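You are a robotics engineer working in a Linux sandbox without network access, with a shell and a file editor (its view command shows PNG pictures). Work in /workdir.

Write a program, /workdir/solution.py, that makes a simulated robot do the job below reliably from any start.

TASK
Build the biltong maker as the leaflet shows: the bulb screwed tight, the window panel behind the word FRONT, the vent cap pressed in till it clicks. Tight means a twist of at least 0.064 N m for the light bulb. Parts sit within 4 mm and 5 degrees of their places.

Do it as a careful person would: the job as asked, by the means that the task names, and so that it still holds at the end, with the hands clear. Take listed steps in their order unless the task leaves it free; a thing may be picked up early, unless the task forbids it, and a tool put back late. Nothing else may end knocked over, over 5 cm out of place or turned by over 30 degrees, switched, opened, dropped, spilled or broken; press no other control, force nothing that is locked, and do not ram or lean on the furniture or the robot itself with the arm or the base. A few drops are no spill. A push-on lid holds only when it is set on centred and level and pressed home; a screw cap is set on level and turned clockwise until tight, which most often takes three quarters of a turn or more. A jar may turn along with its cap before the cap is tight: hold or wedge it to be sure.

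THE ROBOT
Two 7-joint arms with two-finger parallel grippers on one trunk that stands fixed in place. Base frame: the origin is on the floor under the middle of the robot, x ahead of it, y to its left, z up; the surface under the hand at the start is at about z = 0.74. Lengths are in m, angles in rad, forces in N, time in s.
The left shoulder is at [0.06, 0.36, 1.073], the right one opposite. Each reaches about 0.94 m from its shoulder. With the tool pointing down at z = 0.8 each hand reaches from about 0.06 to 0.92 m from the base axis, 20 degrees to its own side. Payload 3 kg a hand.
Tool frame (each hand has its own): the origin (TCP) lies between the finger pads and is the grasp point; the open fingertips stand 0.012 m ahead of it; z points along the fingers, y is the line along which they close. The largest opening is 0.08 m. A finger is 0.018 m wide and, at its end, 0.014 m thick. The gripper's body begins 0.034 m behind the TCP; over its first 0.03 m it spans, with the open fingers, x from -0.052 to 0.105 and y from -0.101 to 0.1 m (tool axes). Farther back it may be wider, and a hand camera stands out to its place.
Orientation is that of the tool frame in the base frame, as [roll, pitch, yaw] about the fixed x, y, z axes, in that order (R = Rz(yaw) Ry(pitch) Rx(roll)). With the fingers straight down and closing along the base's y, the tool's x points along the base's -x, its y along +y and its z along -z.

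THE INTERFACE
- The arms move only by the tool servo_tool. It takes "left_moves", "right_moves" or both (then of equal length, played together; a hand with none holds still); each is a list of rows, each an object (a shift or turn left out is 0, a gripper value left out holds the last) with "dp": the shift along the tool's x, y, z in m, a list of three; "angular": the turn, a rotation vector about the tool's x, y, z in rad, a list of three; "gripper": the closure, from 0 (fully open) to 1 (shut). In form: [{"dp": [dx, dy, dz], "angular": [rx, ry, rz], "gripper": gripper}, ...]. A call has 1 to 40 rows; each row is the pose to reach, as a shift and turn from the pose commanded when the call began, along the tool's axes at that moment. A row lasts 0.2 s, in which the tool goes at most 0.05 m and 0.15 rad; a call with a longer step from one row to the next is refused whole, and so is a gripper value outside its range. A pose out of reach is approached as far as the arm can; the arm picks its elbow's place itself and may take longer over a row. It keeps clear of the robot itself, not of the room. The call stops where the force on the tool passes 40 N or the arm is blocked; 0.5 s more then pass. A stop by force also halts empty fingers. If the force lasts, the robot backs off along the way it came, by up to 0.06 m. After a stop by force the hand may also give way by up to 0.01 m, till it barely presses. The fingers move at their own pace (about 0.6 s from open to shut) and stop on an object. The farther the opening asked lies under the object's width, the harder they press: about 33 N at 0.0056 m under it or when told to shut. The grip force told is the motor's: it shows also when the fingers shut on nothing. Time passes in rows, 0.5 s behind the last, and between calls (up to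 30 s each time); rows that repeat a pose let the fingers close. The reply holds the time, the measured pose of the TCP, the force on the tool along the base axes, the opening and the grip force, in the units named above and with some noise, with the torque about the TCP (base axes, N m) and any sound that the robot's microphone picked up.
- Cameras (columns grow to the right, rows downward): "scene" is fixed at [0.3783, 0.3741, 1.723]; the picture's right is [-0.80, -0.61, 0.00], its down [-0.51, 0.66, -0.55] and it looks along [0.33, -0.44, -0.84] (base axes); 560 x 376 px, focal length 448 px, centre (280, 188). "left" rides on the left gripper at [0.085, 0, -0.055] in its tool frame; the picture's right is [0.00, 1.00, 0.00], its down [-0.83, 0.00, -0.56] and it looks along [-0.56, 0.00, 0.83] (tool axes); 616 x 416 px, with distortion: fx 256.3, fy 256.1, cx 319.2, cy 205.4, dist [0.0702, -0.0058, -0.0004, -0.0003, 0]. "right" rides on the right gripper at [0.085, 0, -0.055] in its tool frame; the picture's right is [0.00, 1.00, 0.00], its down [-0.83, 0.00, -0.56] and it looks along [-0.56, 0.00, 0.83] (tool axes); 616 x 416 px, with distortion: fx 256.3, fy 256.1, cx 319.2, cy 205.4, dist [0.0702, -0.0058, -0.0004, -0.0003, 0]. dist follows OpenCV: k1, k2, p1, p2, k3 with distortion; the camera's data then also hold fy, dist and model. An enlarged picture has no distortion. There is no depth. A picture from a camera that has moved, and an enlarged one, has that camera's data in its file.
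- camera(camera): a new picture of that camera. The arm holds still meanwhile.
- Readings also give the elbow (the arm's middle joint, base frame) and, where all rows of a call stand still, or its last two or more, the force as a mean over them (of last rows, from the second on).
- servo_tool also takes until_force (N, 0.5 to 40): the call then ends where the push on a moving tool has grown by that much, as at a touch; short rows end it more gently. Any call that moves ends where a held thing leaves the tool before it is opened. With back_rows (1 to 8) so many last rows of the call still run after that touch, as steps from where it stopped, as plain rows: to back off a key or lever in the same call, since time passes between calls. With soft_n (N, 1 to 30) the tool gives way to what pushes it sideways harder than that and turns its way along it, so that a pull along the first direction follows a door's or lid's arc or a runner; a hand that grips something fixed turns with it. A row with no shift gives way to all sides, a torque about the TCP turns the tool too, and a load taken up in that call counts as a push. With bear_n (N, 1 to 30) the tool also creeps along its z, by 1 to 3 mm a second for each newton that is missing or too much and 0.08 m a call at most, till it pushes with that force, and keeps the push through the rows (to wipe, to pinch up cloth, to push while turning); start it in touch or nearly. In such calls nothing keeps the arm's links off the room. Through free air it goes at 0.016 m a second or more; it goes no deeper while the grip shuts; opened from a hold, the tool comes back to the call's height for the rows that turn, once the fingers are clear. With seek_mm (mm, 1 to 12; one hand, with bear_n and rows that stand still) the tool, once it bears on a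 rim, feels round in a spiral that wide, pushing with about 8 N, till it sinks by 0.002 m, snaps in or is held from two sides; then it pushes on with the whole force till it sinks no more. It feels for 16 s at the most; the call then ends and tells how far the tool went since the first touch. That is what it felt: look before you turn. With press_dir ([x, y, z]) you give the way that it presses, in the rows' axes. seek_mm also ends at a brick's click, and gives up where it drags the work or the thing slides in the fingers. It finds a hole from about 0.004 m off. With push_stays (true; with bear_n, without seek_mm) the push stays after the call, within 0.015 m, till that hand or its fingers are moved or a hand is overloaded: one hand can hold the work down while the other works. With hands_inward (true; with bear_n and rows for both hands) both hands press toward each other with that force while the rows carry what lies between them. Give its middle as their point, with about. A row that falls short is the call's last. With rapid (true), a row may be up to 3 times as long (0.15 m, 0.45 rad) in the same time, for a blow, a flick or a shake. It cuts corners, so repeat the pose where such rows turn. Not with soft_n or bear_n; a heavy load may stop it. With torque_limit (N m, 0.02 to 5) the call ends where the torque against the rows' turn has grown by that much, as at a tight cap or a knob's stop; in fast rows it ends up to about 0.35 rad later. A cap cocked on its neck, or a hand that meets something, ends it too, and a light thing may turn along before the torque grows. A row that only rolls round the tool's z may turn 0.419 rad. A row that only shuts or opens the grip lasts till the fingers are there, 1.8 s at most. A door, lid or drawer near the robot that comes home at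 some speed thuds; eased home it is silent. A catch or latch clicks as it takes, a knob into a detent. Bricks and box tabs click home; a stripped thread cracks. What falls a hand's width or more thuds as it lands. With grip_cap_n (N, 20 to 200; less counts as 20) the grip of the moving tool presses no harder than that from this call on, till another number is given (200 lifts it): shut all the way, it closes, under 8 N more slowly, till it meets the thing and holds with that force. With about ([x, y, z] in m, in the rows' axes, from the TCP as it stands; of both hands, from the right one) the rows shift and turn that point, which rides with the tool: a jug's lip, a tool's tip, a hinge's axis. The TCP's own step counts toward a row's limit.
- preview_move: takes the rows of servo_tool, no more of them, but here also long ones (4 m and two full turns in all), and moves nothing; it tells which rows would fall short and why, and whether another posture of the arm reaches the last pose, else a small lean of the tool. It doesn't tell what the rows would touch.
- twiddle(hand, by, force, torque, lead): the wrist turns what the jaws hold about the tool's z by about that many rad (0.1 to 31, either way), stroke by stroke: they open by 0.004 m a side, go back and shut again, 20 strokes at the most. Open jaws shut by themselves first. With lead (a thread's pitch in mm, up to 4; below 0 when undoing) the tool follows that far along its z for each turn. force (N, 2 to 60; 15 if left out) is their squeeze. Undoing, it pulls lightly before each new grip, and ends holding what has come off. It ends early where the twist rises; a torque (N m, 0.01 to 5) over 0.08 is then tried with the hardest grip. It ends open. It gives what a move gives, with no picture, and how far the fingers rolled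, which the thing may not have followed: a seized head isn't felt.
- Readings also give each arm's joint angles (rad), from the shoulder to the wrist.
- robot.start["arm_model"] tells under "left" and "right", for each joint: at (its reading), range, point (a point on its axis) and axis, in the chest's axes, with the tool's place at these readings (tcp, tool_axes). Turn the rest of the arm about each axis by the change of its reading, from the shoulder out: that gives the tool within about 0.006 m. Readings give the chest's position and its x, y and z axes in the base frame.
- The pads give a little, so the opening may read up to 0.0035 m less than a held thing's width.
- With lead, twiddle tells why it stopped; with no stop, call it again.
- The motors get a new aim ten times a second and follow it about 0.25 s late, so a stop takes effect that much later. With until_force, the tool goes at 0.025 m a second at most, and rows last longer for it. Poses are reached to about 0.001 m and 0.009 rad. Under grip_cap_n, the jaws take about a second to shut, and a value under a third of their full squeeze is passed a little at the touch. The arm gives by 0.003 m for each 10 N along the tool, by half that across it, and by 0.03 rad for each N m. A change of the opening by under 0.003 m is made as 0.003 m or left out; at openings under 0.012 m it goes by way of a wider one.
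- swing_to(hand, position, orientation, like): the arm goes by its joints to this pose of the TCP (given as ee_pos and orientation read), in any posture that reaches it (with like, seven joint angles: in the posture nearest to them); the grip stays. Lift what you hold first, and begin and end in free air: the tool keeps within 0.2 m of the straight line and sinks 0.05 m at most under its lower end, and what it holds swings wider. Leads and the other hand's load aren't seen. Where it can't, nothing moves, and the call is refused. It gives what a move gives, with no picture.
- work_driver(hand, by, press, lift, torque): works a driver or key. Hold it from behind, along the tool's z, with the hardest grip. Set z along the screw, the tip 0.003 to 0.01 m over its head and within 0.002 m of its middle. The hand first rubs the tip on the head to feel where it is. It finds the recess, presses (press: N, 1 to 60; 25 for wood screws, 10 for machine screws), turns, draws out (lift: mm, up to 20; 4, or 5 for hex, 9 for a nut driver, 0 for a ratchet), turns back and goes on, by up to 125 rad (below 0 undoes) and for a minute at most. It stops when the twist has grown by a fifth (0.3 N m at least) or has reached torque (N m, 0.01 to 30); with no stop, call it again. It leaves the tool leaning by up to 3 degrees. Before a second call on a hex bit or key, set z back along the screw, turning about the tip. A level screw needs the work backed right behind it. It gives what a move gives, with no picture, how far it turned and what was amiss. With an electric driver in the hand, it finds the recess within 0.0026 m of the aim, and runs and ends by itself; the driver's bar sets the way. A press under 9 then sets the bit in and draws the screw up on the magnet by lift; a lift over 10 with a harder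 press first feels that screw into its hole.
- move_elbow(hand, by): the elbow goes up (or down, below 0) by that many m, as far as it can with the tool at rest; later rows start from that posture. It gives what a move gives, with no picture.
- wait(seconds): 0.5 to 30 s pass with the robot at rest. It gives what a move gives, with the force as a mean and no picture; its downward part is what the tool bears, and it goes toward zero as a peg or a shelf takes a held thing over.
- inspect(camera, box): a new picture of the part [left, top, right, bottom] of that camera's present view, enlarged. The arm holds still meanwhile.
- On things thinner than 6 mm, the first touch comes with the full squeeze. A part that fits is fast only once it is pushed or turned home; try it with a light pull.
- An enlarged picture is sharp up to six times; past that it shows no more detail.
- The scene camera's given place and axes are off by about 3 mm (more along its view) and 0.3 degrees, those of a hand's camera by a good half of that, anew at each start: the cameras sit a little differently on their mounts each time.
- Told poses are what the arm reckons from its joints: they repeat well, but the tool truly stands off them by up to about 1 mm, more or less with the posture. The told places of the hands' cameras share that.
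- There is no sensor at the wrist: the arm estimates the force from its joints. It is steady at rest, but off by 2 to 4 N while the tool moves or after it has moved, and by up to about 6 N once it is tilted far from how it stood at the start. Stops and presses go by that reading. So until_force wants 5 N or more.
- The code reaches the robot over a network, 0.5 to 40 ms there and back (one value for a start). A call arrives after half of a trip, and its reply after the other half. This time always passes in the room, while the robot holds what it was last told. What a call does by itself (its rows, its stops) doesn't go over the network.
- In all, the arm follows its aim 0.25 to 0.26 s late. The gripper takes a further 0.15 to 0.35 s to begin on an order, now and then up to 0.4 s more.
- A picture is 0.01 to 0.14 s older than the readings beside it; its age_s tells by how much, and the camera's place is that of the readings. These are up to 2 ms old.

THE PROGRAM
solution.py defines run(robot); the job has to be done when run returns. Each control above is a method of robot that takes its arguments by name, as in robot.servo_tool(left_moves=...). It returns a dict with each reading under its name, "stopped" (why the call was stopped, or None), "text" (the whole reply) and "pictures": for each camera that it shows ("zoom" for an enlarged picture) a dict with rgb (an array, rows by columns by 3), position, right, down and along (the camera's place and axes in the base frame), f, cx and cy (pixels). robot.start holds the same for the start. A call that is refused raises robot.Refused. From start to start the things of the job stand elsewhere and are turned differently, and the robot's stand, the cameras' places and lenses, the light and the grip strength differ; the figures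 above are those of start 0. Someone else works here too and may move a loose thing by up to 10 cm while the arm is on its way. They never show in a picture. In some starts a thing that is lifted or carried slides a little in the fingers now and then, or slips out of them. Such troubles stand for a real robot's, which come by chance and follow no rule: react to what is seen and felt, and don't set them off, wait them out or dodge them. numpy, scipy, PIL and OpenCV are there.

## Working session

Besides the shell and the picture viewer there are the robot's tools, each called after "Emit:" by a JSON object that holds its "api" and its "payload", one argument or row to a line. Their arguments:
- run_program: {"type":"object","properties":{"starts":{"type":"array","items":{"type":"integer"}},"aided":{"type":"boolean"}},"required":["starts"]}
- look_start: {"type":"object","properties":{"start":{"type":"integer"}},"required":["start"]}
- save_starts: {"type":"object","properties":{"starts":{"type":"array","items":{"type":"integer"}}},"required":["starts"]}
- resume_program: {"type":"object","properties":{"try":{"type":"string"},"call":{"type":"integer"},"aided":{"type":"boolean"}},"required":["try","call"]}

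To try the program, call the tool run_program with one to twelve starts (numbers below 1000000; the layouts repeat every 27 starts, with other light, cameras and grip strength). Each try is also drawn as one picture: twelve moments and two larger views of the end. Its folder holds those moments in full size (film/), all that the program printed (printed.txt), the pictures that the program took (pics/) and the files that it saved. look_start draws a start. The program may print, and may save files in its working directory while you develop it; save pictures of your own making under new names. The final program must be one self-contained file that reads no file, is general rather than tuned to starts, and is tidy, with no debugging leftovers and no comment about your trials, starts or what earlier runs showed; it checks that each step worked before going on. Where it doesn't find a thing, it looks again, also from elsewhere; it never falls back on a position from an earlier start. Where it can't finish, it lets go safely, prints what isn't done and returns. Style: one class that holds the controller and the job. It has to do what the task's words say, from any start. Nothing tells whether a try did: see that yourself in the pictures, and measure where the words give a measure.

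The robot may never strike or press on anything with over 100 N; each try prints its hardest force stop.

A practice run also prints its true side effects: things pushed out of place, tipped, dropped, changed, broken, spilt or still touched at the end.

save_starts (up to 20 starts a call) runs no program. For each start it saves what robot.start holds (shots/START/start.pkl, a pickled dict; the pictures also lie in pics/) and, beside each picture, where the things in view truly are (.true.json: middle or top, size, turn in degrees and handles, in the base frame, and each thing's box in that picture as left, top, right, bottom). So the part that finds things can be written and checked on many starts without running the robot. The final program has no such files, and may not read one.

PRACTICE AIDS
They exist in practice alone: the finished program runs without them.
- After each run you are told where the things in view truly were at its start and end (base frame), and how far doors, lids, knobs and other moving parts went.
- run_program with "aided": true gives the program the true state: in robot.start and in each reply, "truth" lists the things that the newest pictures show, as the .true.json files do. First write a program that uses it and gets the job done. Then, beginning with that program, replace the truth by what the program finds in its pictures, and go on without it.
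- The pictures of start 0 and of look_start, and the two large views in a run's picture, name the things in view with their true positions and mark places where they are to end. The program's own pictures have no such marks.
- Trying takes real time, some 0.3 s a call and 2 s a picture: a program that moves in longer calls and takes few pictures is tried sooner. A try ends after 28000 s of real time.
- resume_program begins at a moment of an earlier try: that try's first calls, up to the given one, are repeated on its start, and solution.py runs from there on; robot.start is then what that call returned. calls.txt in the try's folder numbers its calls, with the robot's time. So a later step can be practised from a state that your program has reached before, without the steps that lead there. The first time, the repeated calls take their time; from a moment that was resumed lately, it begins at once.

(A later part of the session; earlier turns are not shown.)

```bash
cd /workdir; cat src/30_motion.py src/40_look.py
```

```text
def wide_seat(end):
    """The seat of the back panel (1) or the window (-1) in the base's frame."""
    return shift(end * GROOVE_X, 0, GROOVE_FLOOR) @ turn("z", -90 * end)


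def gauze_seat(end):
    return shift(0, end * GROOVE_Y, GROOVE_FLOOR) @ turn("z", 90 + 90 * end)


def rod_seat(notch):
    return shift(notch * NOTCH_PITCH, 0, GROOVE_FLOOR + NOTCH_FLOOR + ROD_RADIUS)


def walls(base_pose):
    """The room that the four panels will take, with some to spare."""
    return obstacle(base_pose, *(corners for side in (1, -1) for corners in (
        box((side * 0.063, side * 0.082), 0.122, (0, BOX_TOP)),
        box(0.082, (side * 0.09, side * 0.122), (0, BOX_TOP)))))


CLUTTER = obstacle(np.eye(4), box((0.4, 2), 2, (0, TABLE + COLLAR_TOP)))


class Builder:
    """The robot's controller, what it knows of the table, and the steps of the job."""

    def __init__(self, robot):
        self.robot, self.now = robot, robot.start
        chest = shift(*self.now["chest position"])
        chest[:3, :3] = np.transpose(self.now["chest axes"])
        self.models = {hand: {**self.now["arm_model"][hand], "chest": chest} for hand in HANDS}
        self.shoulders = {hand: apply(chest, self.models[hand]["point"][0]) for hand in HANDS}
        self.lenses = self.now["pictures"]
        self.gains = {hand: white_balance(self.lenses[hand], self.width(hand)) for hand in HANDS}
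        self.mounts = {hand: np.eye(4) for hand in HANDS}
        self.held = dict.fromkeys(HANDS)
        self.courses = {hand: [] for hand in HANDS}
        self.room = [obstacle(np.eye(4), box((0.4, 2), 2, (0, TABLE - GRAZE)))]
        self.things = []
        self.base = self.base_start = None
        self.views = []
        self.passes = {}
        self.dead_ends = []
        self.sounds = []
        self.random = np.random.default_rng(0)

    # Moving

    def call(self, name, **arguments):
        """Uses a control, keeps its readings, and notices when a held part is gone."""
        reply = getattr(self.robot, name)(**arguments)
        self.now = {**self.now, **reply}
        self.sounds += [line for line in reply["text"].splitlines() if line.startswith("heard")]
        for hand, item in self.held.items():
            if item:
                item.pose = self.pose(hand) @ inverse(item.pivot)
                if (self.width(hand) < min(HANDLING[item.kind].width, 2 * PANEL_HALF) / 2
                        or "left the tool" in (reply.get("stopped") or "")):
                    self.forget_hold(hand)
                    raise RuntimeError(f"the {item.kind} slipped out of the fingers")
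        return reply

    def forget_hold(self, hand):
        if self.held[hand]:
            self.held[hand].pivot, self.held[hand] = np.eye(4), None

    def hand_with(self, item):
        return next((hand for hand in HANDS if self.held[hand] is item), None)

    def pose(self, hand):
        angles = np.degrees(self.now[hand + "_orientation"])
        return shift(*self.now[hand + "_ee_pos"]) @ turn("xyz", angles)

    def width(self, hand):
        return self.now[hand + "_width"]

    def joints(self, hand):
        return np.array(self.now[hand + "_joint angles"])

    def others(self, *items):
        return [other for other in self.things if not any(other is item for item in items)]

    def arm(self, hand):
        """The hand and its arm where they are, as obstacles."""
        _, points, axes = linkage(self.models[hand], self.joints(hand))
        upper = frames(points[[1]], axes[[3]], unit(points[[3]] - points[1]))
        links = [(self.pose(hand)[None], hand_boxes(self.width(hand))),
                 *links_at(hand, self.models[hand], [self.joints(hand)]),
                 (upper, [box(0.07, 0.07, (-0.07, UPPER_ARM))])]
        return [obstacle(poses[0], *boxes) for poses, boxes in links]

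    def arm_at(self, hand, *poses):
        """The hand and its arm at each of the tool poses, with the elbow up, as obstacles."""
        return [obstacle(place, *boxes)
                for places, boxes in self.limbs(hand, np.array(poses)) for place in places]

    def limbs(self, hand, poses):
        return [(poses, hand_boxes(OPEN)), *arm_links(hand, self.shoulders[hand], poses)[1]]

    def margins(self, hand, poses, width, things, load=None):
        """For each tool pose: the reach to spare, and the clearance of arm and fingers or load."""
        spare, links = arm_links(hand, self.shoulders[hand], poses)
        things, boxes = things + self.room, hand_boxes(width)
        body = [clearance(poses, boxes[:5], things)]
        body += [clearance(places, corners, things) for places, corners in links]
        tip = clearance(poses, boxes[5:], things)
        if load:
            tip = np.minimum(tip, clearance(poses @ inverse(load.pivot), load.shape.boxes, things))
        return spare, np.min(body, axis=0), tip

    def follow(self, hand, path, width=None, **options):
        """Sends the tool through the poses, one to a row, and tells whether it got through."""
        grip = {} if width is None else {"gripper": float(np.clip(1 - width / OPEN, 0, 1))}
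        for first in range(0, len(path), 40):
            part = path[first:first + 40]
            steps = [untwist(inverse(self.pose(hand)) @ pose).tolist() for pose in part]
            rows = [{"dp": step[:3], "angular": step[3:], **grip} for step in steps]
            self.call("servo_tool", **{hand + "_moves": rows}, **options)
            if self.now["stopped"] or distance(self.pose(hand), part[-1]) > 10:
                return False
        return True

    def move(self, hand, *goals, step=None, **options):
        """Moves the tool straight from goal to goal."""
        stops = [tool_angles(hand, pose) for pose in (self.pose(hand), *goals)]
        step = step or (0.022 if self.held[hand] else 0.038)
        return self.follow(hand, path_through(stops, step, ease=True), **options)

    def set_width(self, hand, width):
        closure = float(np.clip(1 - width / OPEN, 0, 1))
        self.call("servo_tool", **{hand + "_moves": [{"gripper": closure}, {}]})

    def path_to(self, hand, *stops):
        """The tool's pose, and from there on the poses by which it passes the stops."""
        here = self.pose(hand)
        return np.concatenate([here[None], path_through([tool_angles(hand, here), *stops], 0.02)])

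    def lack_of_room(self, hand, way, things, berth):
        """How far a way is from being clear; near its ends it may be as tight as it is there."""
        path = self.path_to(hand, *way)
        ramp = 0.004 * np.arange(len(path)) - 0.003
        margins = np.array(self.margins(hand, path, self.width(hand), things, self.held[hand]))
        wanted = np.minimum(margins[:, :1] + ramp, margins[:, -1:] + ramp[::-1])
        wanted = np.minimum(wanted, [[0.012], [0.018], [berth]])
        return ((wanted - margins) * np.where(margins > 0.003, 0.5, 1)).max()

    def route(self, hand, goal, things, berth=0.018, bends=0):
        """How far the best way to the goal is from being clear, and its stops, as tool angles.

        The fingers and what they hold keep the given berth from the things. If no plain way is
        clear, the best one is bent so many times at random, and each change for the better is kept.
        """
        ways = ways_between(tool_angles(hand, self.pose(hand)), tool_angles(hand, goal))
        least, best = np.inf, None
        for way in ways + [None] * bends:
            way = way or bent(best, self.random)
            lack = self.lack_of_room(hand, way, things, berth)
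            if lack < least:
                least, best = lack, way
            if lack <= 0:
                break
        return least, best

    def travel(self, hand, *course):
        """Takes the tool to the first pose of a course, ready to go straight through the rest."""
        other, things = OTHER[hand], self.others(self.held[hand])
        self.courses[hand] = course
        if not self.held[other] and not self.parked(other) and self.crosses(hand, course, things):
            self.park(other)
        self.go(hand, course[0], things)
        if len(course) > 1:
            path = self.path_to(hand, *(tool_angles(hand, pose) for pose in course[1:]))
            self.swing(hand, self.best_swing(hand, path, things + self.arm(other), 10)[2])

    def crosses(self, hand, course, things):
        """Whether the way to a course, or the course itself, leads close by the other arm."""
        _, way = self.route(hand, course[0], things)
        path = self.path_to(hand, *way, *(tool_angles(hand, pose) for pose in course))
        _, *alone = self.margins(hand, path, OPEN, [], self.held[hand])
        _, *beside = self.margins(hand, path, OPEN, self.arm(OTHER[hand]), self.held[hand])
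        return (np.array(beside) < np.minimum(alone, 0.03)).any()

    def go(self, hand, goal, things):
        """Takes the tool round the things to the goal; a load keeps over the clutter if it can."""
        things = things + self.arm(OTHER[hand])
        wishes = [([CLUTTER], 0.04, 0), ([CLUTTER], 0.018, 100), ([], 0.018, 400)]
        for clutter, berth, bends in wishes[not self.held[hand]:]:
            lack, way = self.route(hand, goal, things + clutter, berth, bends)
            if lack <= 0:
                break
        if lack > 0.01:
            raise RuntimeError(f"the {hand} hand finds no clear way")
        for stop in way[1:]:
            self.advance(hand, stop, things)

    def advance(self, hand, end, things):
        """Goes one leg of a way, in parts if the elbow would else drift into something."""
        path = self.path_to(hand, end)
        cost, lack, swing = self.best_swing(hand, path, things, 30)
        if cost > 0.003 and len(path) > 6:
            self.advance(hand, (tool_angles(hand, path[0]) + end) / 2, things)
            self.advance(hand, end, things)
        elif lack > 0.02:
            raise RuntimeError(f"the {hand} elbow finds no clear way")
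        else:
            self.swing(hand, swing)
            if not self.move(hand, path[-1]):
                self.move(hand, path[0])
                raise RuntimeError(f"the {hand} hand was stopped on its way")

    def best_swing(self, hand, path, things, swivel_left):
        """How to swing the elbow so that it stays clear, though it drifts round, along the path.

        It gives a cost, the clearance or reach that is still lacking, and the joint angles to pass.
        At the path's end the elbow should be no farther round than swivel_left.
        """
        def gaps(links):
            return np.min([clearance(*link, things + self.room) for link in links], 0)

        model, options = self.models[hand], []
        wanted = np.minimum(gaps(arm_links(hand, self.shoulders[hand], path)[1]) - 0.004, 0.025)
        for third in (self.joints(hand)[2], 0, 0.3, -0.3, 0.6, -0.6, 0.9, -0.9):
            swing = joints_round(model, self.joints(hand), third)
            postures, miss = joints_along(model, swing[-1], path)
            before, after = (gaps(links_at(hand, model, part)) for part in (swing, postures))
            lack = max(min(before[0], wanted[0]) - before.min(), (wanted - after).max(),
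                       miss - 0.002, 0)
            drift = max(abs(swivel_of(model, postures[-1])) - swivel_left,
                        40 * (abs(postures[-1][2]) - 1), 0)
            options.append((lack + drift / 2000, lack, swing))
            if options[-1][0] < 0.001:
                break
        return min(options, key=lambda option: option[0])

    def swing(self, hand, postures):
        """Swings the elbow through the postures, in steps so small that the tool stays put."""
        place = {"position": self.now[hand + "_ee_pos"],
                 "orientation": self.now[hand + "_orientation"]}
        for angles in postures[:0:-12][::-1]:
            self.call("swing_to", hand=hand, like=angles.tolist(), **place)

    def parked(self, hand):
        return np.linalg.norm(self.pose(hand)[:3, 3] - PARK[hand]) < 0.02

    def park(self, hand):
        self.go(hand, tool(PARK[hand]), self.others(self.held[hand]))

    # Looking

    def look(self, hand, points=None):
        """An enlarged picture of the points, or of nearly all that the hand's camera sees."""
        size = np.array(self.lenses[hand]["rgb"].shape[1::-1])
        low, high = size * (0.1, 0), size * (0.9, 0.8)
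        if points is not None:
            pixels = lens_pixels(self.lenses[hand], apply(inverse(self.pose(hand)), points))
            low = np.clip(pixels.min(0) - 15, 0, size - 70)
            high = np.clip(pixels.max(0) + 15, low + 70, size)
        reply = self.call("inspect", camera=hand, box=[int(value) for value in (*low, *high)])
        hands = [self.arm(hand)[0], *self.arm(OTHER[hand])]
        view = make_view(reply["pictures"]["zoom"], self.gains[hand], hand, self.pose(hand), hands)
        view.camera = view.tool @ self.mounts[hand] @ view.lens
        return view

    def vantage(self, hand, points, azimuth, elevation, away, taken=()):
        """A free tool pose from which the camera sees the points, looking about the given way.

        It had better see them from another side than the views that are taken already.
        """
        options = product(np.arange(-90, 91, 15), range(-9, 76, 12), (-0.05, 0, 0.07, 0.15),
                          (0, 25, -25), (0, 15))
        around, dips, farther, aside, raised = np.array(list(options)).T
        sights = sight_line(azimuth + around, dips)
        eyes = (points.min(0) + points.max(0)) / 2 - sights * (away + farther[:, None])
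        poses = tool_poses(np.c_[eyes, azimuth + around + aside, 0 * aside, 56 - dips + raised])
        poses = poses @ shift(*-CAMERA[:3, 3])
        cost = (angle_between(sights, sight_line(azimuth, elevation)) / 25 + 5 * np.abs(farther)
                + np.abs(aside) / 100 + raised / 100)
        for view in taken:
            apart = angle_between(sights, unit(points.mean(0) - view.camera[:3, 3]))
            cost += 2 * shortfall(apart, 35)
        for end in self.dead_ends:
            cost += 2 * shortfall(np.linalg.norm((poses - end)[:, :3, 3], axis=1), 0.15)
        other, load = OTHER[hand], self.held[OTHER[hand]]
        arm = self.arm(other) if load else []
        ahead = self.arm_at(other, *(self.courses[other][-2:] if load else [tool(PARK[other])]))
        spare, body, tip = self.margins(hand, poses, OPEN, self.things + arm + ahead)
        cost += shortfall(spare - 0.015, 0.03) + shortfall(np.minimum(body, tip) - 0.02, 0.028)
        cost += FORBIDDEN * (poses[:, 0, 3] < NEAREST)
        order = np.argsort(cost)[:60]
        for i in order:
            local = apply(inverse(poses[i] @ CAMERA), points)
            outside = (np.abs(local[:, :2]) > local[:, 2:] * (1.1, 0.75)).any(1)
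            screens = [*self.others(load), *arm, obstacle(poses[i], *hand_boxes(OPEN))]
            cost[i] += 4 * (outside | hidden(eyes[i], points, screens, skin=0.002)).mean()
        best = order[cost[order].argmin()]
        return poses[best], cost[best]

    def observe(self, hand, points, azimuth, elevation, away=0.3, frame=None, taken=()):
        """Goes to see the points, and takes a picture of the frame's points or of these."""
        pose, cost = self.vantage(hand, points, azimuth, elevation, away, taken)
        if cost >= FORBIDDEN:
            raise RuntimeError(f"the {hand} hand finds no place to look from")
        self.dead_ends.append(pose)
        self.travel(hand, pose)
        self.dead_ends.pop()
        return self.look(hand, points if frame is None else frame)

    def refit(self, views, *loose, calibrate=False):
        """Fits things to the views, and tells whether all of them were found there."""
        items, before = [item for item, _ in loose], self.base.pose
        for item in items:
            if item.seat is not None:
                item.pose = before @ item.seat @ turn("x", lean_of(item, before))
        fit(views, loose, self.others(*items), self.mounts, calibrate)
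        for item in self.others(*items):
            if item.seat is not None:
                item.pose = self.base.pose @ inverse(before) @ item.pose
        for hand, item in self.held.items():
            if item:
                item.pivot = inverse(item.pose) @ self.pose(hand)
        return all(item.quality > FOUND for item in items)

    def search(self, views, kind, things, level=TABLE, dropped=False):
        """The best thing of a kind in the views that overlaps none of these things, or None.

        It stands at the given level, or, if it was dropped, on whatever lies about there.
        """
        height = level + {"bulb": 0.004, "rod": 0.013}.get(kind, 0)
        guesses, found = [], []
        for score, pose in scan(views, kind, height, {"rod": 20, "holder": 10}.get(kind, 3)):
            if kind == "rod":
                pose[2, 3] = level + (ROD_ON_REST if self.on_rest(pose) else ROD_RADIUS)
            if score > LIKELY:
                guesses.append((thing(kind, pose), ROUGHLY))
                lying = resting(thing(kind, pose), things, level + 0.04) if dropped else pose
                if distance(lying, pose) > 2:
                    guesses.append((thing(kind, lying), DROPPED))
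                if dropped and kind == "cap":
                    guesses.append((thing(kind, lying @ CAP_FLIP), UPTURNED))
        for item, sigma in guesses:
            if not overlaps(item, things, 0.012):
                standing = self.in_slots(item, "window") if kind == "holder" else []
                fit(views, [(item, sigma)], things + standing, self.mounts)
                score = likeness(views, item)
                if score > ALIKE and item.quality > FOUND and not overlaps(item, things, 0.003):
                    found.append((score * item.quality, item))
        return max(found, key=lambda pair: pair[0])[1] if found else None

    def on_rest(self, pose):
        return any((np.abs(apply(inverse(rest.pose), pose[:3, 3])[:2]) < (0.045, 0.05)).all()
                   for rest in self.all_of("rest"))

    def all_of(self, *kinds):
        return [item for item in self.things if item.kind in kinds]

    def built_in(self, *kinds):
        return [item for item in self.all_of(*kinds) if item.seat is not None]

    def in_slots(self, holder, kind):
        return [thing(kind, holder.pose @ shift(0, SLOT_PITCH * (slot - 1.5), SLOT_FLOOR))
                for slot in range(4)]

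    def overview(self, stations):
        """Pictures of the table from above, the hands at each pair of places in turn."""
        views = []
        for station in stations:
            for hand, (x, y) in station.items():
                if not self.held[hand]:
                    self.travel(hand, tool((x, y, 1.23), tilt=-8))
                    views.append(self.look(hand))
        return views

    def rise(self):
        """Takes both hands up from where they start, to see the table from above."""
        for hand in HANDS:
            x, y, z = self.pose(hand)[:3, 3]
            ahead, above = (max(x, 0.5), y, z + 0.02), (max(x, 0.55), min(y, 0.3), 1.2)
            self.move(hand, tool(ahead), tool(above))

    def survey(self):
        """Finds all the parts, the holder, the rod rest and what stands round them."""
        self.things, self.room = [], self.room[:1]
        self.views = self.overview(STATIONS)
        self.base = self.discover("base")
        self.find_room(self.views)
        self.discover("lid")
        holder = self.discover("holder")
        self.things += self.in_slots(holder, "window")
        self.calibrate(self.views)
        self.base_start = self.base.pose
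        self.find_panels(self.views)
        for kind in ("pan", "rest", "rod", "rod", "rod", "cap"):
            self.discover(kind)
        self.room.append(obstacle(self.discover("bulb").pose, *disc_boxes(0.02, (-0.004, 0.02))))

    def discover(self, kind):
        """Adds a thing of this kind to those that are known, looking from elsewhere if need be."""
        item = self.search(self.views, kind, self.things)
        if not item:
            self.views += self.overview(MORE_STATIONS)
            item = self.search(self.views, kind, self.things)
        if not item:
            raise RuntimeError(f"no {kind} is to be seen")
        self.things.append(item)
        return item

    def find_room(self, views):
        """Takes what is left of the table, and the leaflet behind the base, as tall obstacles."""
        xs, ys = np.arange(0.5, 1.2, 0.005), np.arange(-0.8, 0.9, 0.005)
        grid = np.dstack(np.meshgrid(xs, ys, indexing="ij"))
        table = plan_view(views, "table", TABLE, grid)[xs < 0.8] > 0.6
        boxes = [box((-1, 2), (ys[table.mean(0) > 0.3].max(), 2), (0, 2))]
        paper = (plan_view(views, "plain", TABLE, grid) > 0.7).astype(np.uint8)
        paper = cv2.morphologyEx(paper, cv2.MORPH_OPEN, np.ones((2, 10), np.uint8))
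        x, y, _ = self.base.pose[:3, 3]
        for left in np.arange(y + 0.1, y - 0.6, -0.1):
            rows = paper[:, (ys <= left) & (ys > left - 0.1)].any(1) & (xs > x + 0.12)
            if rows.any():
                foot = xs[rows.argmax()]
                boxes += [box((foot + lean, 2), (left - 0.1, left), (0, TABLE + height))
                          for lean, height in ((0, 0.1), (0.02, 0.2), (0.04, 0.28))]
        self.room.append(obstacle(np.eye(4), *boxes))

    def calibrate(self, views):
        """Looks at the base from several sides to learn how the cameras sit, and where FRONT is."""
        socket = apply(self.base.pose, [(0, 0, UPRIGHT_TOP - 0.03)])
        frame = apply(self.base.pose, self.base.shape.skin)
        close = [self.observe(hand, socket, -SIDE[hand] * azimuth, elevation, 0.28, frame)
                 for hand in reversed(HANDS)
                 for azimuth, elevation in ((15, 75), (80, 55), (0, 40))]
        if not self.refit(close + views, (self.base, ROUGHLY), calibrate=True):
            raise RuntimeError("the base is not where it was seen")
        face = product([-0.085], np.linspace(-0.06, 0.06, 120), np.linspace(0.01, 0.026, 12))
        pixels = project(close[-1], apply(self.base.pose, list(face)))
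        light = sample(close[-1].light, pixels).mean(-1)
        if (light < 0.7 * np.percentile(light, 70)).mean() < 0.05:
            self.base.pose = self.base.pose @ turn("z", 180)

    def find_panels(self, views):
        """Tells which panel stands in each slot of the holder, and how."""
        holder = self.all_of("holder")[0]
        frame = apply(holder.pose, box_skin(box(0.123, 0.1, (0, BOX_TOP)), 1))
        tops = apply(holder.pose, box_skin(box((-0.1, 0), 0.08, (0.15, BOX_TOP)), 1))
        views = views + [self.observe("left", tops, heading(holder.pose) + aside, 45, 0.33, frame)
                         for aside in (-20, 10)]
        if not self.refit(views, (holder, ROUGHLY)):
            raise RuntimeError("the holder is not where it was seen")
        self.things = self.others(*self.all_of("window"))
        panels = self.in_slots(holder, "window")
        for slot, blank in enumerate(panels):
            options = [thing("window", blank.pose), thing("gauze", blank.pose),
                       thing("gauze", blank.pose @ turn("z", 180))]
            around = self.things + panels[:slot] + panels[slot + 1:]
            for option in options:
                fit(views, [(option, STANDING)], around, self.mounts)
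            panels[slot] = max(options, key=lambda option: option.quality)
        wide = [panel for panel in panels if panel.kind == "window"]
        if len(wide) != 2:
            raise RuntimeError("the holder doesn't hold two wide and two gauze panels")
        edge = dots(0.1, (0, 0), PANEL_HEIGHT, 0.01)
        pixels = [project(views[-1], apply(panel.pose, edge)) for panel in wide]
        green = sample(colours(views[-1], "green"), np.array(pixels)).mean(1)
        wide[green.argmax()].kind = "back"
        self.things += panels

    def look_round(self, item, directions):
        """Pictures of a thing from these directions, each by the free hand that gets there best."""
        views, points = [], skin_of(item)
        frame = np.vstack([points, item.pose[:3, 3] + box_skin(box(0.12, 0.12, 0), 1)])
        for azimuth, elevation in directions:
            cost, hand = min((self.vantage(hand, points, azimuth, elevation, 0.35)[1], hand)
                             for hand in HANDS if not self.held[hand])
            if cost < FORBIDDEN:
                views.append(self.observe(hand, points, azimuth, elevation, 0.35, frame, views))
        return views

    def find_again(self, part):
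        """Looks over the table anew, for this part above all, and follows what has been moved."""
        views, hand = self.overview(STATIONS), part and self.hand_with(part)
        if hand:
            self.fit_held(hand, [self.look(hand), *self.look_round(part, [(0, 20), (60, 20)])])
        elif part:
            views += self.look_round(thing(part.kind, self.landings(part)[0]), [(0, 75), (0, 45)])
        for item in self.things:
            if item.seat is None and item is not part:
                self.follow_up(item, views)
        if part and not hand and not self.follow_up(part, views, dropped=True):
            if not self.follow_up(part, views + self.overview(MORE_STATIONS), dropped=True):
                raise RuntimeError(f"the {part.kind} is nowhere to be seen")

    def fit_held(self, hand, views, *anchors):
        """Finds out how the held part lies in the fingers, even if it has slid a good way."""
        item = best = self.held[hand]
        self.refit(views, (item, HANDLING[item.kind].held), *anchors)
        for pose in slides(item):
            slid = thing(item.kind, pose)
            slid.pivot = item.pivot
            fit(views, [(slid, SLID)], self.others(item), self.mounts)
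            best = slid if slid.quality > best.quality + 0.2 / len(views) else best
        if best is not item:
            item.pose, item.pivot = best.pose, inverse(best.pose) @ self.pose(hand)
            self.refit(views, (item, HANDLING[item.kind].held), *anchors)

    def landings(self, item):
        """Where a part may have fallen: straight down from where it was, or in or by a seat."""
        below = resting(item, self.others(item), skin_of(item)[:, 2].min() + 0.003)
        misses = shift(), shift(z=0.01), shift(0.017, 0, 0.01), shift(-0.017, 0, 0.01)
        return [below, *(self.base.pose @ miss @ seat for miss in misses for seat in item.seats)]

    def follow_up(self, item, views, dropped=False):
        """Finds a thing where it was, or else wherever it fits better, and tells whether it did."""
        riders = [other for other in self.things if self.rides_on(other, item)]
        things, levels = self.others(item, *riders), [TABLE]
        guesses = [(item.pose, leeway(item)), (item.home, leeway(item))]
        if dropped:
            views = [SimpleNamespace(**{**vars(view), "known": known_lines(view, things)})
                     for view in views]
            guesses += [(pose, DROPPED) for pose in (item.pose, item.home, *self.landings(item))]
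            levels += [lid.pose[2, 3] + LID_TOP for lid in self.built_in("lid")]
        options = [thing(item.kind, pose) for pose, _ in guesses]
        for option, (_, sigma) in zip(options, guesses):
            fit(views, [(option, sigma)], things + riders, self.mounts)
        if item.kind == "rod":
            options[2:] = [option for option in options[2:] if not overlaps(option, things, 0.004)]
        if item.kind not in PANELS:
            options += [self.search(views, item.kind, things, level, dropped) for level in levels]
        options = [option for option in options if option and (
            dropped or np.linalg.norm((option.pose - item.pose)[:3, 3]) < MOST_MOVED)]
        best = max(options, key=lambda option: option.quality + 0.03 * (option is options[0]))
        if best.quality > FOUND and (dropped or best is not options[0] or item.kind in PANELS):
            if item.shape.period == 180 and abs(wrap(heading(best.pose) - heading(item.pose))) > 90:
                best.pose = best.pose @ turn("z", 180)
            for rider in riders:
                rider.pose = rider.home = best.pose @ inverse(item.pose) @ rider.pose
            item.pose = item.home = best.pose
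        return best.quality > FOUND

    def rides_on(self, item, carrier):
        """Whether a thing goes along when the base or the holder is moved."""
        if carrier.kind == "holder":
            inside = np.abs(apply(inverse(carrier.pose), item.pose[:3, 3])) < (0.1, 0.1, 0.02)
            return item.kind in PANELS and inside.all()
        return carrier.kind == "base" and item.seat is not None
```

```bash
cd /workdir; for d in runs/0[34]*; do p=$d/printed.txt; [ -f $p ] || continue; s=$(grep -h -E "slipped|slid in" $p | sed 's/.*Trouble: the //; s/ slipped.*//; s/ slid in.*/~/' | tr '\n' ','); r=$(grep -h -E "Not done|is built" $p | tail -1 | cut -c1-40); [ -n "$s" ] || echo "$r" | grep -q "Not" && echo "$(basename $d) [$s] $r"; done; ls -d runs/0[34]* | wc -l
```

```text
030_start27 [RuntimeError: the rod,] 
032_start63 [TROUBLE [302] the rod,] 
034_start79 [TROUBLE [263] the rod,] 
034_start81 [TROUBLE [109] the pan has~,TROUBLE [401] the cap,] 
034_start82 [TROUBLE [227] the rod,] 
037_start88 [TROUBLE [118] the pan,TROUBLE [559] the cap has~,TROUBLE [591] the cap has~,] 
037_start89 [TROUBLE [321] the lid,] 
037_start90 [TROUBLE [258] the back has~,] 
037_start91 [TROUBLE [36] the rod,TROUBLE [190] the back has~,TROUBLE [283] the back has~,TROUBLE [330] the back has~,] 
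037_start92 [TROUBLE [520] the cap has~,] 
037_start93 [TROUBLE [74] the bulb has~,] 
038_start87 [TROUBLE [146] the back,TROUBLE [268] the gauze,] 
038_start91 [TROUBLE [143] the back,] 
038_start93 [TROUBLE [114] the back,] 
038_start99 [TROUBLE [305] the rod,] 
041_start102 [TROUBLE [216] the gauze,TROUBLE [259] the gauze,] 
041_start103 [TROUBLE [327] the lid,TROUBLE [348] the lid,] 
041_start91 [TROUBLE [114] the pan,TROUBLE [381] the rod,] 
041_start95 [TROUBLE [280] the rod,] 
042_start116 [TROUBLE [308] the lid,] 
043_start124 [TROUBLE [356] the cap,] 
046_start129 [] Not done: set the bulb in, screw the bul
046_start136 [cap,] The biltong maker is built.
046_start138 [] Not done: set the bulb in, screw the bul
048_start142 [pan,] The biltong maker is built.
048_start143 [cap,] The biltong maker is built.
048_start146 [rod,] The biltong maker is built.
048_start148 [rod,] Not done: hang a rod, put the lid on, se
048_start150 [pan,] The biltong maker is built.
126
```

```bash
cd /workdir; cat dbg.py; cat e10.py e19.py e20.py; cat ed.py; cat w/all.sh; ls w | tr '\n' ' '
```

```text
# ---- development only ----
import pickle, os, time, traceback
import builtins, sys
_file = open('log.txt', 'w', buffering=1)
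_truth = open('truth.txt', 'w', buffering=1) if _file is not sys.stdout else sys.stdout
def print(*a, **k): builtins.print(*a, file=_file)
def say(*a): builtins.print(*a); print(*a)
def oops():
    print(traceback.format_exc()); builtins.print(traceback.format_exc().strip().split('\n')[-1])
np.set_printoptions(suppress=True, linewidth=200)
_log = {'n': 0, 'pics': 0}
def show(it):
    e = Rotation.from_matrix(it.pose[:3, :3]).as_euler('ZYX', degrees=True)
    return f"{it.kind} {np.round(it.pose[:3,3],4)} ypr {np.round(e,2)} q {it.quality:.2f}"
def mm(T):
    v = untwist(T); return f"{np.round(v[:3]*1e3,1)}mm {np.round(np.degrees(v[3:]),2)}deg"
def overlay(view, items, others):
    im = np.clip(view.light - 8, 0, 255).astype('u1'); eye = view.camera[:3, 3]
    for k, it in enumerate(items):
        lines = apply(it.pose, lines_of(it, eye))
        if not len(lines): continue
        hid = hidden(eye, lines.mean(1), [*items, *others, *view.hands]) | (apply(inverse(view.camera), lines.mean(1))[:, 2] < 0.03)
        a = lines[:, 0] * .7 + lines[:, 1] * .3; b = lines[:, 0] * .3 + lines[:, 1] * .7
        for p, q in zip(project(view, a)[~hid], project(view, b)[~hid]):
            f = lambda x: tuple(np.clip(np.round(x * 16), -1e6, 1e6).astype(int).tolist())
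            cv2.line(im, f(p), f(q), [(255,0,0),(0,255,0),(255,0,255),(255,255,0),(0,255,255)][k % 5], 1, cv2.LINE_AA, 4)
    return im
def slim(it):
    return dict(kind=it.kind, pose=it.pose.copy(), pivot=getattr(it, 'pivot', None), seat=getattr(it, 'seat', None), boxes=it.shape.boxes if it.kind == 'obstacle' else None)
def fat(d):
    if d['kind'] == 'obstacle': return obstacle(d['pose'], *d['boxes'])
    it = thing(d['kind'], d['pose'].copy()); it.pivot = d['pivot'].copy(); it.seat = d.get('seat'); return it
_Builder = Builder
def INJECT(b, hand): return np.eye(4)
class Builder(_Builder):
    def call(self, name, **a):
        self.calls = getattr(self, 'calls', 0) + 1; widths = {h: self.width(h) for h in HANDS if self.held[h]}
        try: r = super().call(name, **a)
        except RuntimeError: print(f'   [{self.calls}] {name} LOST', self.now['stopped'], self.now['text'].count('heard'), self.sounds[-1:]); raise
        for h, w in widths.items():
            if abs(self.width(h) - w) > 0.0004: print(f'   [{self.calls}] {name} WIDTH {h} {w} -> {self.width(h)}')
        extra = [l for l in r['text'].split('\n') if l.strip() and not l.startswith(('t:', 'hardest', 'stops so', 'left_', 'right_', 'chest', 'left joints', 'right joints', 'stopped in'))]
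        if name != 'inspect' and (r['stopped'] or extra):
            h = a.get('hand') or ('left' if 'left_moves' in a else 'right')
            print(f'   [{self.calls}] {name} {h}: STOP={str(r["stopped"])[:75]} F={r[h+"_contact_force"]} w={r[h+"_width"]}', extra)
        if name == 'inspect': self.note_truth(r)
        return r
    def look(self, hand, points=None):
        v = super().look(hand, points); _log['pics'] += 1; v.n = _log['pics']; v.truth = self.now.get('truth'); return v
    def go(self, hand, goal, things):
        t = time.process_time(); super().go(hand, goal, things)
        print(f'  [{self.calls}] t={self.now["t"]:.0f} go {hand} {np.round(tool_angles(hand, goal), 2)} elbow y {self.now[hand+"_elbow"][1]:.2f} sw {57*linkage(self.models[hand], np.array(self.now[hand + "_joint angles"]))[2][3,2]:.0f} cpu {time.process_time()-t:.1f}')
    def route(self, hand, goal, things, berth=0.018, bends=0):
        r = super().route(hand, goal, things, berth, bends)
        if r[0] > 0 and bends > 100: print('   route lack', hand, round(r[0], 4), np.round(tool_angles(hand, self.pose(hand)), 2), '->', np.round(tool_angles(hand, goal), 2))
        return r
    def refit(self, views, *loose, **k):
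        _log['n'] += 1; n = _log['n']; items = [i for i, _ in loose]; before = [i.pose.copy() for i in items]
        os.makedirs('fits', exist_ok=True)
        pickle.dump(dict(views=[{**{a: b for a, b in vars(v).items() if a not in ('light', 'maps', 'hands')}, 'hands': [slim(h) for h in v.hands]} for v in views],
                         loose=[(slim(i), s) for i, s in loose], fixed=[slim(o) for o in self.others(*items)], mounts=dict(self.mounts)), open(f'fits/{n:03d}.pkl', 'wb'))
        ok = super().refit(views, *loose, **k)
        for i, b in zip(items, before): print(f'  [{self.calls}] fit{n} {show(i)} moved {mm(inverse(b) @ i.pose)}')
        ims = [overlay(v, items, self.others(*items)) for v in views[-3:]]; h = min(i.shape[0] for i in ims)
        cv2.imwrite(f'fits/{n:03d}.jpg', np.hstack([i[:h] for i in ims])[..., ::-1], [1, 88])
        return ok
    def dump(self, name='state.pkl'):
        pickle.dump(dict(things=[{**slim(t), 'extra': {k: v for k, v in vars(t).items() if k not in ('shape', 'pose', 'pivot', 'kind')}} for t in self.things], room=[slim(t) for t in self.room], mounts=self.mounts,
                         start={k: v for k, v in self.now.items() if k != 'pictures'}, calls=self.calls, base_start=self.base_start, views=getattr(self,'views',[]) if name in ('s0.pkl','s1.pkl') else [], lenses=self.lenses,
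                         held={h: next((k for k, t in enumerate(self.things) if t is i), None) for h, i in self.held.items()}), open(name, 'wb'))
    def load(self, name):
        d = pickle.load(open(name, 'rb')); self.things = [fat(t) for t in d['things']]; self.room = [fat(t) for t in d['room']]; self.mounts = d['mounts']
        for t, e in zip(self.things, d['things']): vars(t).update(e['extra'])
        self.base = self.all_of('base')[0]; self.calls = d['calls']; self.views = d.get('views', []); self.base_start = d.get('base_start', self.base.pose)
        self.held = {h: None if k is None else self.things[k] for h, k in d.get('held', dict.fromkeys(HANDS)).items()}
    def plan(self, item, way, things):
        t = time.process_time(); p = super().plan(item, way, things)
        g = lambda G: np.round(np.r_[G[:3, 3] * 1e3, tool_angles('right', G)[3:]]).astype(int).tolist()
        print(f'PLAN {item.kind} cost {p.cost:.2f} {p.giver} {g(p.first)}' + (f' -> {p.hand} {g(p.grip)}' if p.hand != p.giver else ''), 'spin', round(heading(p.spin)), f'cpu {time.process_time()-t:.1f}')
        return p
    def grasp(self, hand, item, grip, sigma):
        super().grasp(hand, item, grip, sigma); print(f'  [{self.calls}] GRIP {item.kind} w {self.width(hand)} f {self.now[hand + "_finger_force"]}')
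    def sight(self, hand, *a):
        ok = super().sight(hand, *a) or 'ok'; it = self.held[hand]; print(f'  [{self.calls}] SIGHT {it.kind} {ok} q {it.quality:.2f} slid', mm(inverse(it.pivot) @ it.grip)); return ok
    def insert(self, hand, poses):
        poses = [p @ INJECT(self, hand) for p in poses]; r = super().insert(hand, poses); print(f'  [{self.calls}] insert -> {r}', mm(inverse(poses[-1]) @ self.held[hand].pose)); return r
    def seated(self, item, anchors):
        ok = super().seated(item, anchors); found = inverse(self.base.pose) @ item.pose
        seat = min((s @ p for s in item.seats for p in HANDLING[item.kind].spins), key=lambda pose: np.abs(pose - found).sum())
        print('CONFIRM', item.kind, ok, mm(inverse(seat) @ found), f'q {item.quality:.2f}'); return ok
    def succeeds(self, action, *a):
        try: action(*a)
        except (RuntimeError, self.robot.Refused) as e:
            say(f'TROUBLE [{self.calls}]', e); print(''.join(traceback.format_tb(e.__traceback__)[1:-1])); self.troubles = getattr(self, 'troubles', 0) + 1
            self.dump(f'fail{self.troubles}.pkl'); return False
        return True
    def follow_up(self, item, views, dropped=False):
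        if dropped: self.keep_search(item, views)
        before = item.pose; ok = super().follow_up(item, views, dropped)
        if not ok or item.pose is not before: print(f'  [{self.calls}] follow_up', ok, show(item), 'moved', mm(inverse(before) @ item.pose))
        return ok
    def keep_search(self, item, views):
        n = self.searches = getattr(self, 'searches', 0) + 1; self.dump(f'search{n}.pkl')
        pickle.dump(dict(item=[t is item for t in self.things].index(True), views=[{**{a: b for a, b in vars(v).items() if a not in ('light', 'maps', 'hands')}, 'hands': [slim(h) for h in v.hands]} for v in views]), open(f'search{n}v.pkl', 'wb'))
        print(f'  [{self.calls}] SEARCH {n} {item.kind}')
    def note_truth(self, r):
        known = self.__dict__.setdefault('truth', [])
        for t in r.get('truth', []):
            if not any(u['name'] == t['name'] and np.linalg.norm(np.subtract(u['centre'], t['centre'])) < 0.002 and abs((u['tilt'] or 0) - (t['tilt'] or 0)) < 2 for u in known):
                known.append(t); builtins.print(f'[{self.calls}]', t['name'], t['centre'], 'yaw', t['yaw'], 'tilt', t['tilt'], file=_truth)
    def mark(self, name):
        self.dump(name + '.pkl'); print(f'==== {name} call {self.calls} t={self.now["t"]:.0f}')
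NAMES = 'survey clear room0 room1 room2 near bulb tight pan back window g0 g1 r0 r1 r2 lid cap press'.split()
def all_steps(b, first=0):
    "pairs of step and part, with their numbers"
    if first <= 0: yield 0, b.survey, None
    if first <= 5:
        for k, (step, part) in enumerate(b.preparations(), 1):
            if k >= first: yield k, step, part
    for k, (_, step, kind) in enumerate(b.steps(), 6):
        if k >= first: yield k, step, b.loose(kind)
def job(b, first=0, last=99, go_on=False):
    try:
        failed = []
        for k, step, part in all_steps(b, first):
            if k > last: return
            if not b.attempt(step, part):
                say('FAILED', NAMES[k]); failed.append(NAMES[k])
                if go_on and part and part.kind == 'rod': b.things = b.others(part)
                elif not 0 < k < 6: break
            b.mark('s%d' % k); print('====', NAMES[k])
        for hand in HANDS: b.succeeds(b.park, hand)
        say('failed:', failed, f'calls {b.calls} t {b.now["t"]:.0f}')
    except Exception: oops(); b.dump('crash.pkl')
def resume(robot, path):
    d = pickle.load(open(path, 'rb')); first = pickle.load(open('/workdir/shots/0/start.pkl', 'rb'))
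    class R:
        start = {**d['start'], **robot.start, 'pictures': d.get('lenses', first['pictures'])}
        def __getattr__(s, k): return getattr(robot, k)
    b = Builder(R()); b.load(path); return b
def run(robot):
    b=Builder(robot); b.rise(); job(b)
RUN,F,K='043_start124','fail2',17
def run(robot):
    b=resume(robot,f'/workdir/runs/{RUN}/{F}.pkl')
    cap=b.all_of('cap')[0]
    b.succeeds(b.find_again,cap)
    job(b,K)
_B2 = Builder
class Builder(_B2):
    "lets the bulb go once, somewhere on the way, to try the recovery"
    def grasp(self, hand, item, *a):
        super().grasp(hand, item, *a)
        self.fuse = None
        if item.kind == 'bulb' and not getattr(item, 'tested', False):
            item.tested = True; self.fuse = int(self.rng.integers(14, 34))
    def follow(self, hand, path, **k):
        if self.held[hand] and getattr(self, 'fuse', None) is not None:
            if self.fuse <= len(path):
                n, self.fuse, item = self.fuse, None, self.held[hand]
                super().follow(hand, path[:n], **k); w = self.width(hand)
                say(f'LET GO [{self.calls}]', item.kind, np.round(self.on_base(item), 3))
                self.forget_hold(hand); self.set_width(hand, w + 0.016); raise RuntimeError('let go')
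            self.fuse -= len(path)
        return super().follow(hand, path, **k)
def run(robot):
    b=Builder(robot); b.rng=np.random.default_rng(int(robot.start['pictures']['scene']['rgb'].sum())); b.rise(); job(b, 0, 0); job(b, 6, 7)
def sub(p,*pairs):
    p='/workdir/'+p;s=open(p).read()
    for a,b in pairs:
        assert a in s,(p,a)
        s=s.replace(a,b)
    open(p,'w').write(s)
def cut(p,a,b,new):
    "replace from the start of a up to the start of b (None: the end)"
    p='/workdir/'+p;s=open(p).read();i=s.index(a);j=len(s) if b is None else s.index(b,i+1)
    open(p,'w').write(s[:i]+new+s[j:])
#!/bin/bash
cd /workdir/w
export OMP_NUM_THREADS=1 OPENBLAS_NUM_THREADS=1
echo ${@:-$(seq 0 26)} | tr ' ' '\n' | xargs -P2 -n1 python3 ${SIM:-sim.py} > all.txt 2>all_err.txt
sort -n all.txt | cut -c1-${W:-220}; grep Error all_err.txt | sort | uniq -c | head -5
a.png a1.py a2.py a3.py a4.py a5.py a6.py a7.py a8.py a8.txt a9.py all.sh all.txt all_043.txt all_045.txt all_err.txt all_out.txt all_prev.txt b.png b1.py b2.py b3.py c1.py c149.png c150.png c2.py c3.py chk132.png col.py d1.py d1.txt d2.py d2.txt d3.py d4.py d5.py data.py dry.py edit1.py edit10.py edit11.py edit12.py edit13.py edit14.py edit15.py edit16.py edit17.py edit18.py edit19.py edit2.py edit20.py edit21.py edit3.py edit4.py edit5.py edit6.py edit7.py edit8.py edit9.py f1.py f2.py f3.py f3_0_1.pkl f3_1_1.pkl ik.py lay.py lay2.py lib_046.py links.py lint.py mont.py mounts.pkl ov27_0.png ov27_1.png ov27_2.png ov27_3.png ov33_0.png ov33_1.png ov33_2.png ov33_3.png ov34_0.png ov34_1.png ov34_2.png ov34_3.png pv.py refit.py s1.txt s2.txt sim.py solution_final1.py solution_final2.py src_030 src_031 src_032 src_032pre src_034 src_036 src_038 src_041 src_042 src_043 src_045 src_046 src_final1 src_final2 t.py t1.py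 t2.py t3.py t4.py t5.py t6.py t7.py toppled.png v.png 
```

```bash
cd /workdir; for d in 032_start63 034_start79 034_start82 038_start99 041_start91 041_start95; do echo "== $d"; cut -c1-130 runs/$d/printed.txt | head -12; grep -h "follow_up True rod" runs/$d/log.txt | cut -c1-150 | head -3; grep -h "grooved" runs/$d/truth.txt | tail -1; done; cat e17.py; cat w/sim.py
```

```text
== 032_start63
TROUBLE [302] the rod slipped out of the fingers
TROUBLE [392] the lid has not settled in its seat
not seated: [] calls 454 t 1024
  follow_up True rod [ 0.6407 -0.3273  0.746 ] ypr [-0.41  0.    0.  ] q 0.61 moved [  -4.6  -21.2 -205.5]mm [-0.11  0.21 -0.23]deg
[158] grooved base [0.782, -0.073, 0.804] yaw -91.0 tilt 0
== 034_start79
TROUBLE [263] the rod slipped out of the fingers
not seated: [] calls 388 t 903
  follow_up True rod [ 0.6424 -0.5394  0.746 ] ypr [89.94  0.    0.  ] q 0.63 moved [   0.8   -3.4 -247.2]mm [-0.11 -0.09 -0.32]deg
[10] grooved base [0.745, -0.02, 0.804] yaw -90.0 tilt 0
== 034_start82
TROUBLE [227] the rod slipped out of the fingers
TROUBLE [242] the rod is nowhere to be seen
TROUBLE [260] the rod is nowhere to be seen
TROUBLE [275] the rod is nowhere to be seen
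TROUBLE [290] the rod is nowhere to be seen
FAILED r0
not seated: ['lid', 'rod', 'rod', 'rod', 'cap'] calls 292 t 718
[10] grooved base [0.745, 0.03, 0.804] yaw -90.0 tilt 0
== 038_start99
TROUBLE [123] the fingers didn't get round the back
TROUBLE [146] the fingers didn't get round the back
TROUBLE [187] the window is not where it was seen
TROUBLE [305] the rod slipped out of the fingers
failed: [] calls 453 t 1068
  [316] follow_up True rod [ 0.6393 -0.5565  0.746 ] ypr [90.52 -0.    0.  ] q 0.62 moved [   2.3   -1.5 -304.4]mm [-0.   -0.09  0.56]deg
[10] grooved base [0.745, -0.07, 0.804] yaw -90.0 tilt 0
== 041_start91
TROUBLE [114] the pan slipped out of the fingers
TROUBLE [381] the rod slipped out of the fingers
failed: [] calls 479 t 1139
  [392] follow_up True rod [ 0.5707 -0.2646  0.7452] ypr [-0.97 -0.   -0.29] q 0.63 moved [  -2.2   -0.4 -147.3]mm [-0.17  0.09 -0.27]deg
[68] grooved base [0.774, -0.138, 0.804] yaw -90.0 tilt 0
== 041_start95
TROUBLE [280] the rod slipped out of the fingers
failed: [] calls 407 t 960
  [292] follow_up True rod [ 0.4763 -0.0181  0.7548] ypr [-15.48   0.04   5.79] q 0.59 moved [ -20.6    4.  -218.9]mm [  5.72  -0.48 -15.47]deg
[37] grooved base [0.716, -0.021, 0.804] yaw -91.0 tilt 0
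_B2 = Builder
class Builder(_B2):
    "lets rods and the cap go once each, somewhere on the way, to try the recovery"
    def grasp(self, hand, item, *a):
        super().grasp(hand, item, *a)
        self.fuse = None
        if item.kind in ('rod', 'cap') and item.seats and not getattr(item, 'tested', False):
            item.tested = True; self.fuse = int(self.rng.integers(14, 75))
    def follow(self, hand, path, **k):
        if self.held[hand] and getattr(self, 'fuse', None) is not None:
            if self.fuse <= len(path):
                n, self.fuse, item = self.fuse, None, self.held[hand]
                super().follow(hand, path[:n], **k); w = self.width(hand)
                say(f'LET GO [{self.calls}]', item.kind, np.round(self.on_base(item), 3), round(wrap(heading(item.pose) - heading(self.base.pose), 180)))
                self.forget_hold(hand); self.set_width(hand, w + 0.016); raise RuntimeError('let go')
            self.fuse -= len(path)
        return super().follow(hand, path, **k)
def run(robot):
    b=Builder(robot); b.rng=np.random.default_rng(int(robot.start['pictures']['scene']['rgb'].sum())); b.rise(); job(b, go_on=True)
"runs the real steps on a kinematic robot with perfect vision"
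from dry import world,plan_view
from off import *
import off,time
off.plan_view=plan_view
off.fit=lambda *a,**k:None
_B=Builder.__mro__[1]
class Sim(_B):
    log=False
    def __init__(s,robot):
        super().__init__(robot);s.now['stopped']=None;s.calls=0;s.notes=[];s.swings=0;s.worst={};s.step=''
    def say(s,*a):
        if s.log: builtins.print('   ',*a)
    def watch(s,h,postures):
        things=s.others(s.held[h])+s.room+s.arm(OTHER[h])
        g=min(clearance(p,b,things).min() for p,b in links_at(h,s.models[h],postures))
        if g<s.worst.get(s.step,(1,))[0]:
            names=[t.kind for t in s.others(s.held[h])]+['table','room','stand','HAND','WRIST','ARM']
            L=links_at(h,s.models[h],postures);c=min((clearance(p,b,[t]).min(),n,ln) for t,n in zip(things,names) for (p,b),ln in zip(L,('wrist','arm')))
            who=sys._getframe(4).f_code.co_name
            s.worst[s.step]=(g,f'{h[0]}.{c[2]}-{c[1]}@{who}',s.calls)
            if g<0: s.say('TIGHT',round(g*1e3),s.worst[s.step][1],np.round(tool_angles(h,linkage(s.models[h],postures[-1])[0]),2),np.round(tool_angles(OTHER[h],s.pose(OTHER[h])),2))
    def call(s,name,**a):
        s.calls+=1;n=s.now=dict(s.now);n['stopped']=None;s.sounds.append('heard: snap')
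        if name=='servo_tool':
            for h in HANDS:
                rows=a.get(h+'_moves')
                if not rows: continue
                A=s.pose(h);P=[A];prev=np.eye(4)
                assert len(rows)<=40
                for r in rows:
                    D=twist(np.r_[r.get('dp',[0,0,0]),r.get('angular',[0,0,0])]);e=untwist(inverse(prev)@D);prev=D
                    assert np.linalg.norm(e[:3])<=0.05 and np.linalg.norm(e[3:])<=0.15,e
                    P.append(A@D)
                    if 'gripper' in r: n[h+'_width']=max(0.08*(1-r['gripper']),s.target if r['gripper']==1 else 0)
                m=s.models[h];Q=joints_along(m,s.joints(h),np.array(P))[0];s.watch(h,Q)
                T=linkage(m,Q[-1])[0]@inverse(linkage(m,Q[0])[0])@A
                err=untwist(inverse(P[-1])@T)
                if np.linalg.norm(err[:3])<.003 and np.linalg.norm(err[3:])<.02: T=P[-1]
                else: s.notes.append(f'short {s.step} {h} {mm(inverse(P[-1])@T)}')
                n[h+'_joint angles']=Q[-1].tolist();n[h+'_ee_pos']=T[:3,3].tolist();n[h+'_orientation']=Rotation.from_matrix(T[:3,:3]).as_euler('xyz').tolist()
                n['t']+=.2*len(rows)+.5
        elif name=='swing_to':
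            h=a['hand'];s.swings+=1;s.watch(h,[np.array(a['like'])]);n[h+'_joint angles']=a['like'];n['t']+=1.5;s.say('swing',h,round(swivel_of(s.models[h],s.joints(h))))
        elif name=='twiddle': n['stopped']='the twist at the wrist rose to the torque asked for'
        for h,i in s.held.items():
            if i: i.pose=s.pose(h)@inverse(i.pivot)
        return n
    def look(s,hand,*a,**k): s.calls+=1;return SimpleNamespace(camera=s.pose(hand)@CAMERA)
    def fit_held(s,hand,views,*anchors): s.refit(views,(s.held[hand],0),*anchors)
    def insert(s,*a): super().insert(*a);return True
    def refit(s,views,*loose,**k):
        for i,_ in loose: i.quality=.6;i.spread=np.zeros(6)
        return True
    def grasp(s,hand,item,grip,*a,**k):
        s.target=HANDLING[item.kind].width-.001;return super().grasp(hand,item,grip,*a,**k)
    def go(s,hand,goal,things):
        s.say('go',hand,np.round(tool_angles(hand,s.pose(hand)),2),'->',np.round(tool_angles(hand,goal),2));t=time.process_time()
        super().go(hand,goal,things);sw=swivel_of(s.models[hand],s.joints(hand));s.say('   sw',round(sw),np.round(s.joints(hand),2),'cpu',round(time.process_time()-t,1))
    def best_swing(s,hand,path,*a):
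        r=super().best_swing(hand,path,*a)
        if r[0]>.003: s.say('  best_swing',hand,len(path),np.round(r[:2],3),np.round(s.joints(hand),2),'miss',round(joints_along(s.models[hand],r[2][-1],path)[1],3),np.round(tool_angles(hand,path[-1]),2))
        return r
    def route(s,hand,goal,things,*a):
        r=super().route(hand,goal,things,*a)
        if r[0]>0 and a and a[1]>100: s.notes.append(f'lack {s.step} {r[0]*1e3:.0f}')
        if r[0]>0 and a and a[1]:
            path=s.path_to(hand,*r[1]);m=s.margins(hand,path,s.width(hand),things,s.held[hand])
            s.say('  route lack',round(r[0],3),np.round(r[1][1:-1],2).tolist(),*[np.round(v[::3]*1e3).astype(int) for v in m])
        return r
    def vantage(s,*a,**k):
        r=super().vantage(*a,**k);s.say('vantage cost',round(r[1],2));return r
    def lay_aside(s,rod,*a):
        super().lay_aside(rod,*a);s.notes.append(f"{s.step}>{np.round(rod.pose[:2,3],2)}")
    def plan(s,*a,**k):
        p=super().plan(*a,**k);g=lambda G:np.round(np.r_[G[:3,3]*1e3,tool_angles('right',G)[3:]]).astype(int).tolist();s.say('PLAN',a[0].kind,round(p.cost,2),p.giver,g(p.first),p.hand,g(p.grip));return p
    def release(s,hand,*a):
        item=s.held[hand]
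        if item and item.seats: item.pose=shift(z=(s.base.pose@item.seats[0])[2,3]-item.pose[2,3])@item.pose;P=item.pose
        super().release(hand,*a)
        if item and item.seats: item.pose=P
    def seated(s,item,anchors):
        item.seat=s.seat_of(item);assert item.seat is not None,item.kind
        item.pose=s.base.pose@item.seat;return True
off.print=lambda *a,**k:None
def sim(s,log=(),stop=99):
    t=time.process_time();b=world(s,Sim);res='ok'
    b.rise()
    for k,f,part in all_steps(b,1):
        if k>stop: break
        b.step=NAMES[k];b.log=k in log
        try:
            try: f(*([part] if part else []))
            except RuntimeError as e:
                b.notes.append(f"{b.step}: {e}");f(*([part] if part else []))
        except RuntimeError as e: res=f'FAIL {k} {NAMES[k]} {e}';break
    else:
        b.step='park'
        try:
            for h in HANDS: b.park(h)
        except RuntimeError as e: res=f'FAIL park {e}'
    tight={k:f'{g*1e3:.0f} {h}' for k,(g,h,c) in b.worst.items() if g<0.002}
    builtins.print(f'{s:2d}',np.round(b.base.pose[:2,3],3),res,'calls',b.calls,'swings',b.swings,f't {b.now["t"]:.0f} cpu {time.process_time()-t:.0f}',tight,b.notes[:5],flush=True)
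    return b
if __name__=='__main__':
    a=sys.argv[1:]
    if '-' in a: sim(int(a[0]),list(map(int,a[2:])))
    else:
        for s in map(int,a): sim(s)
```

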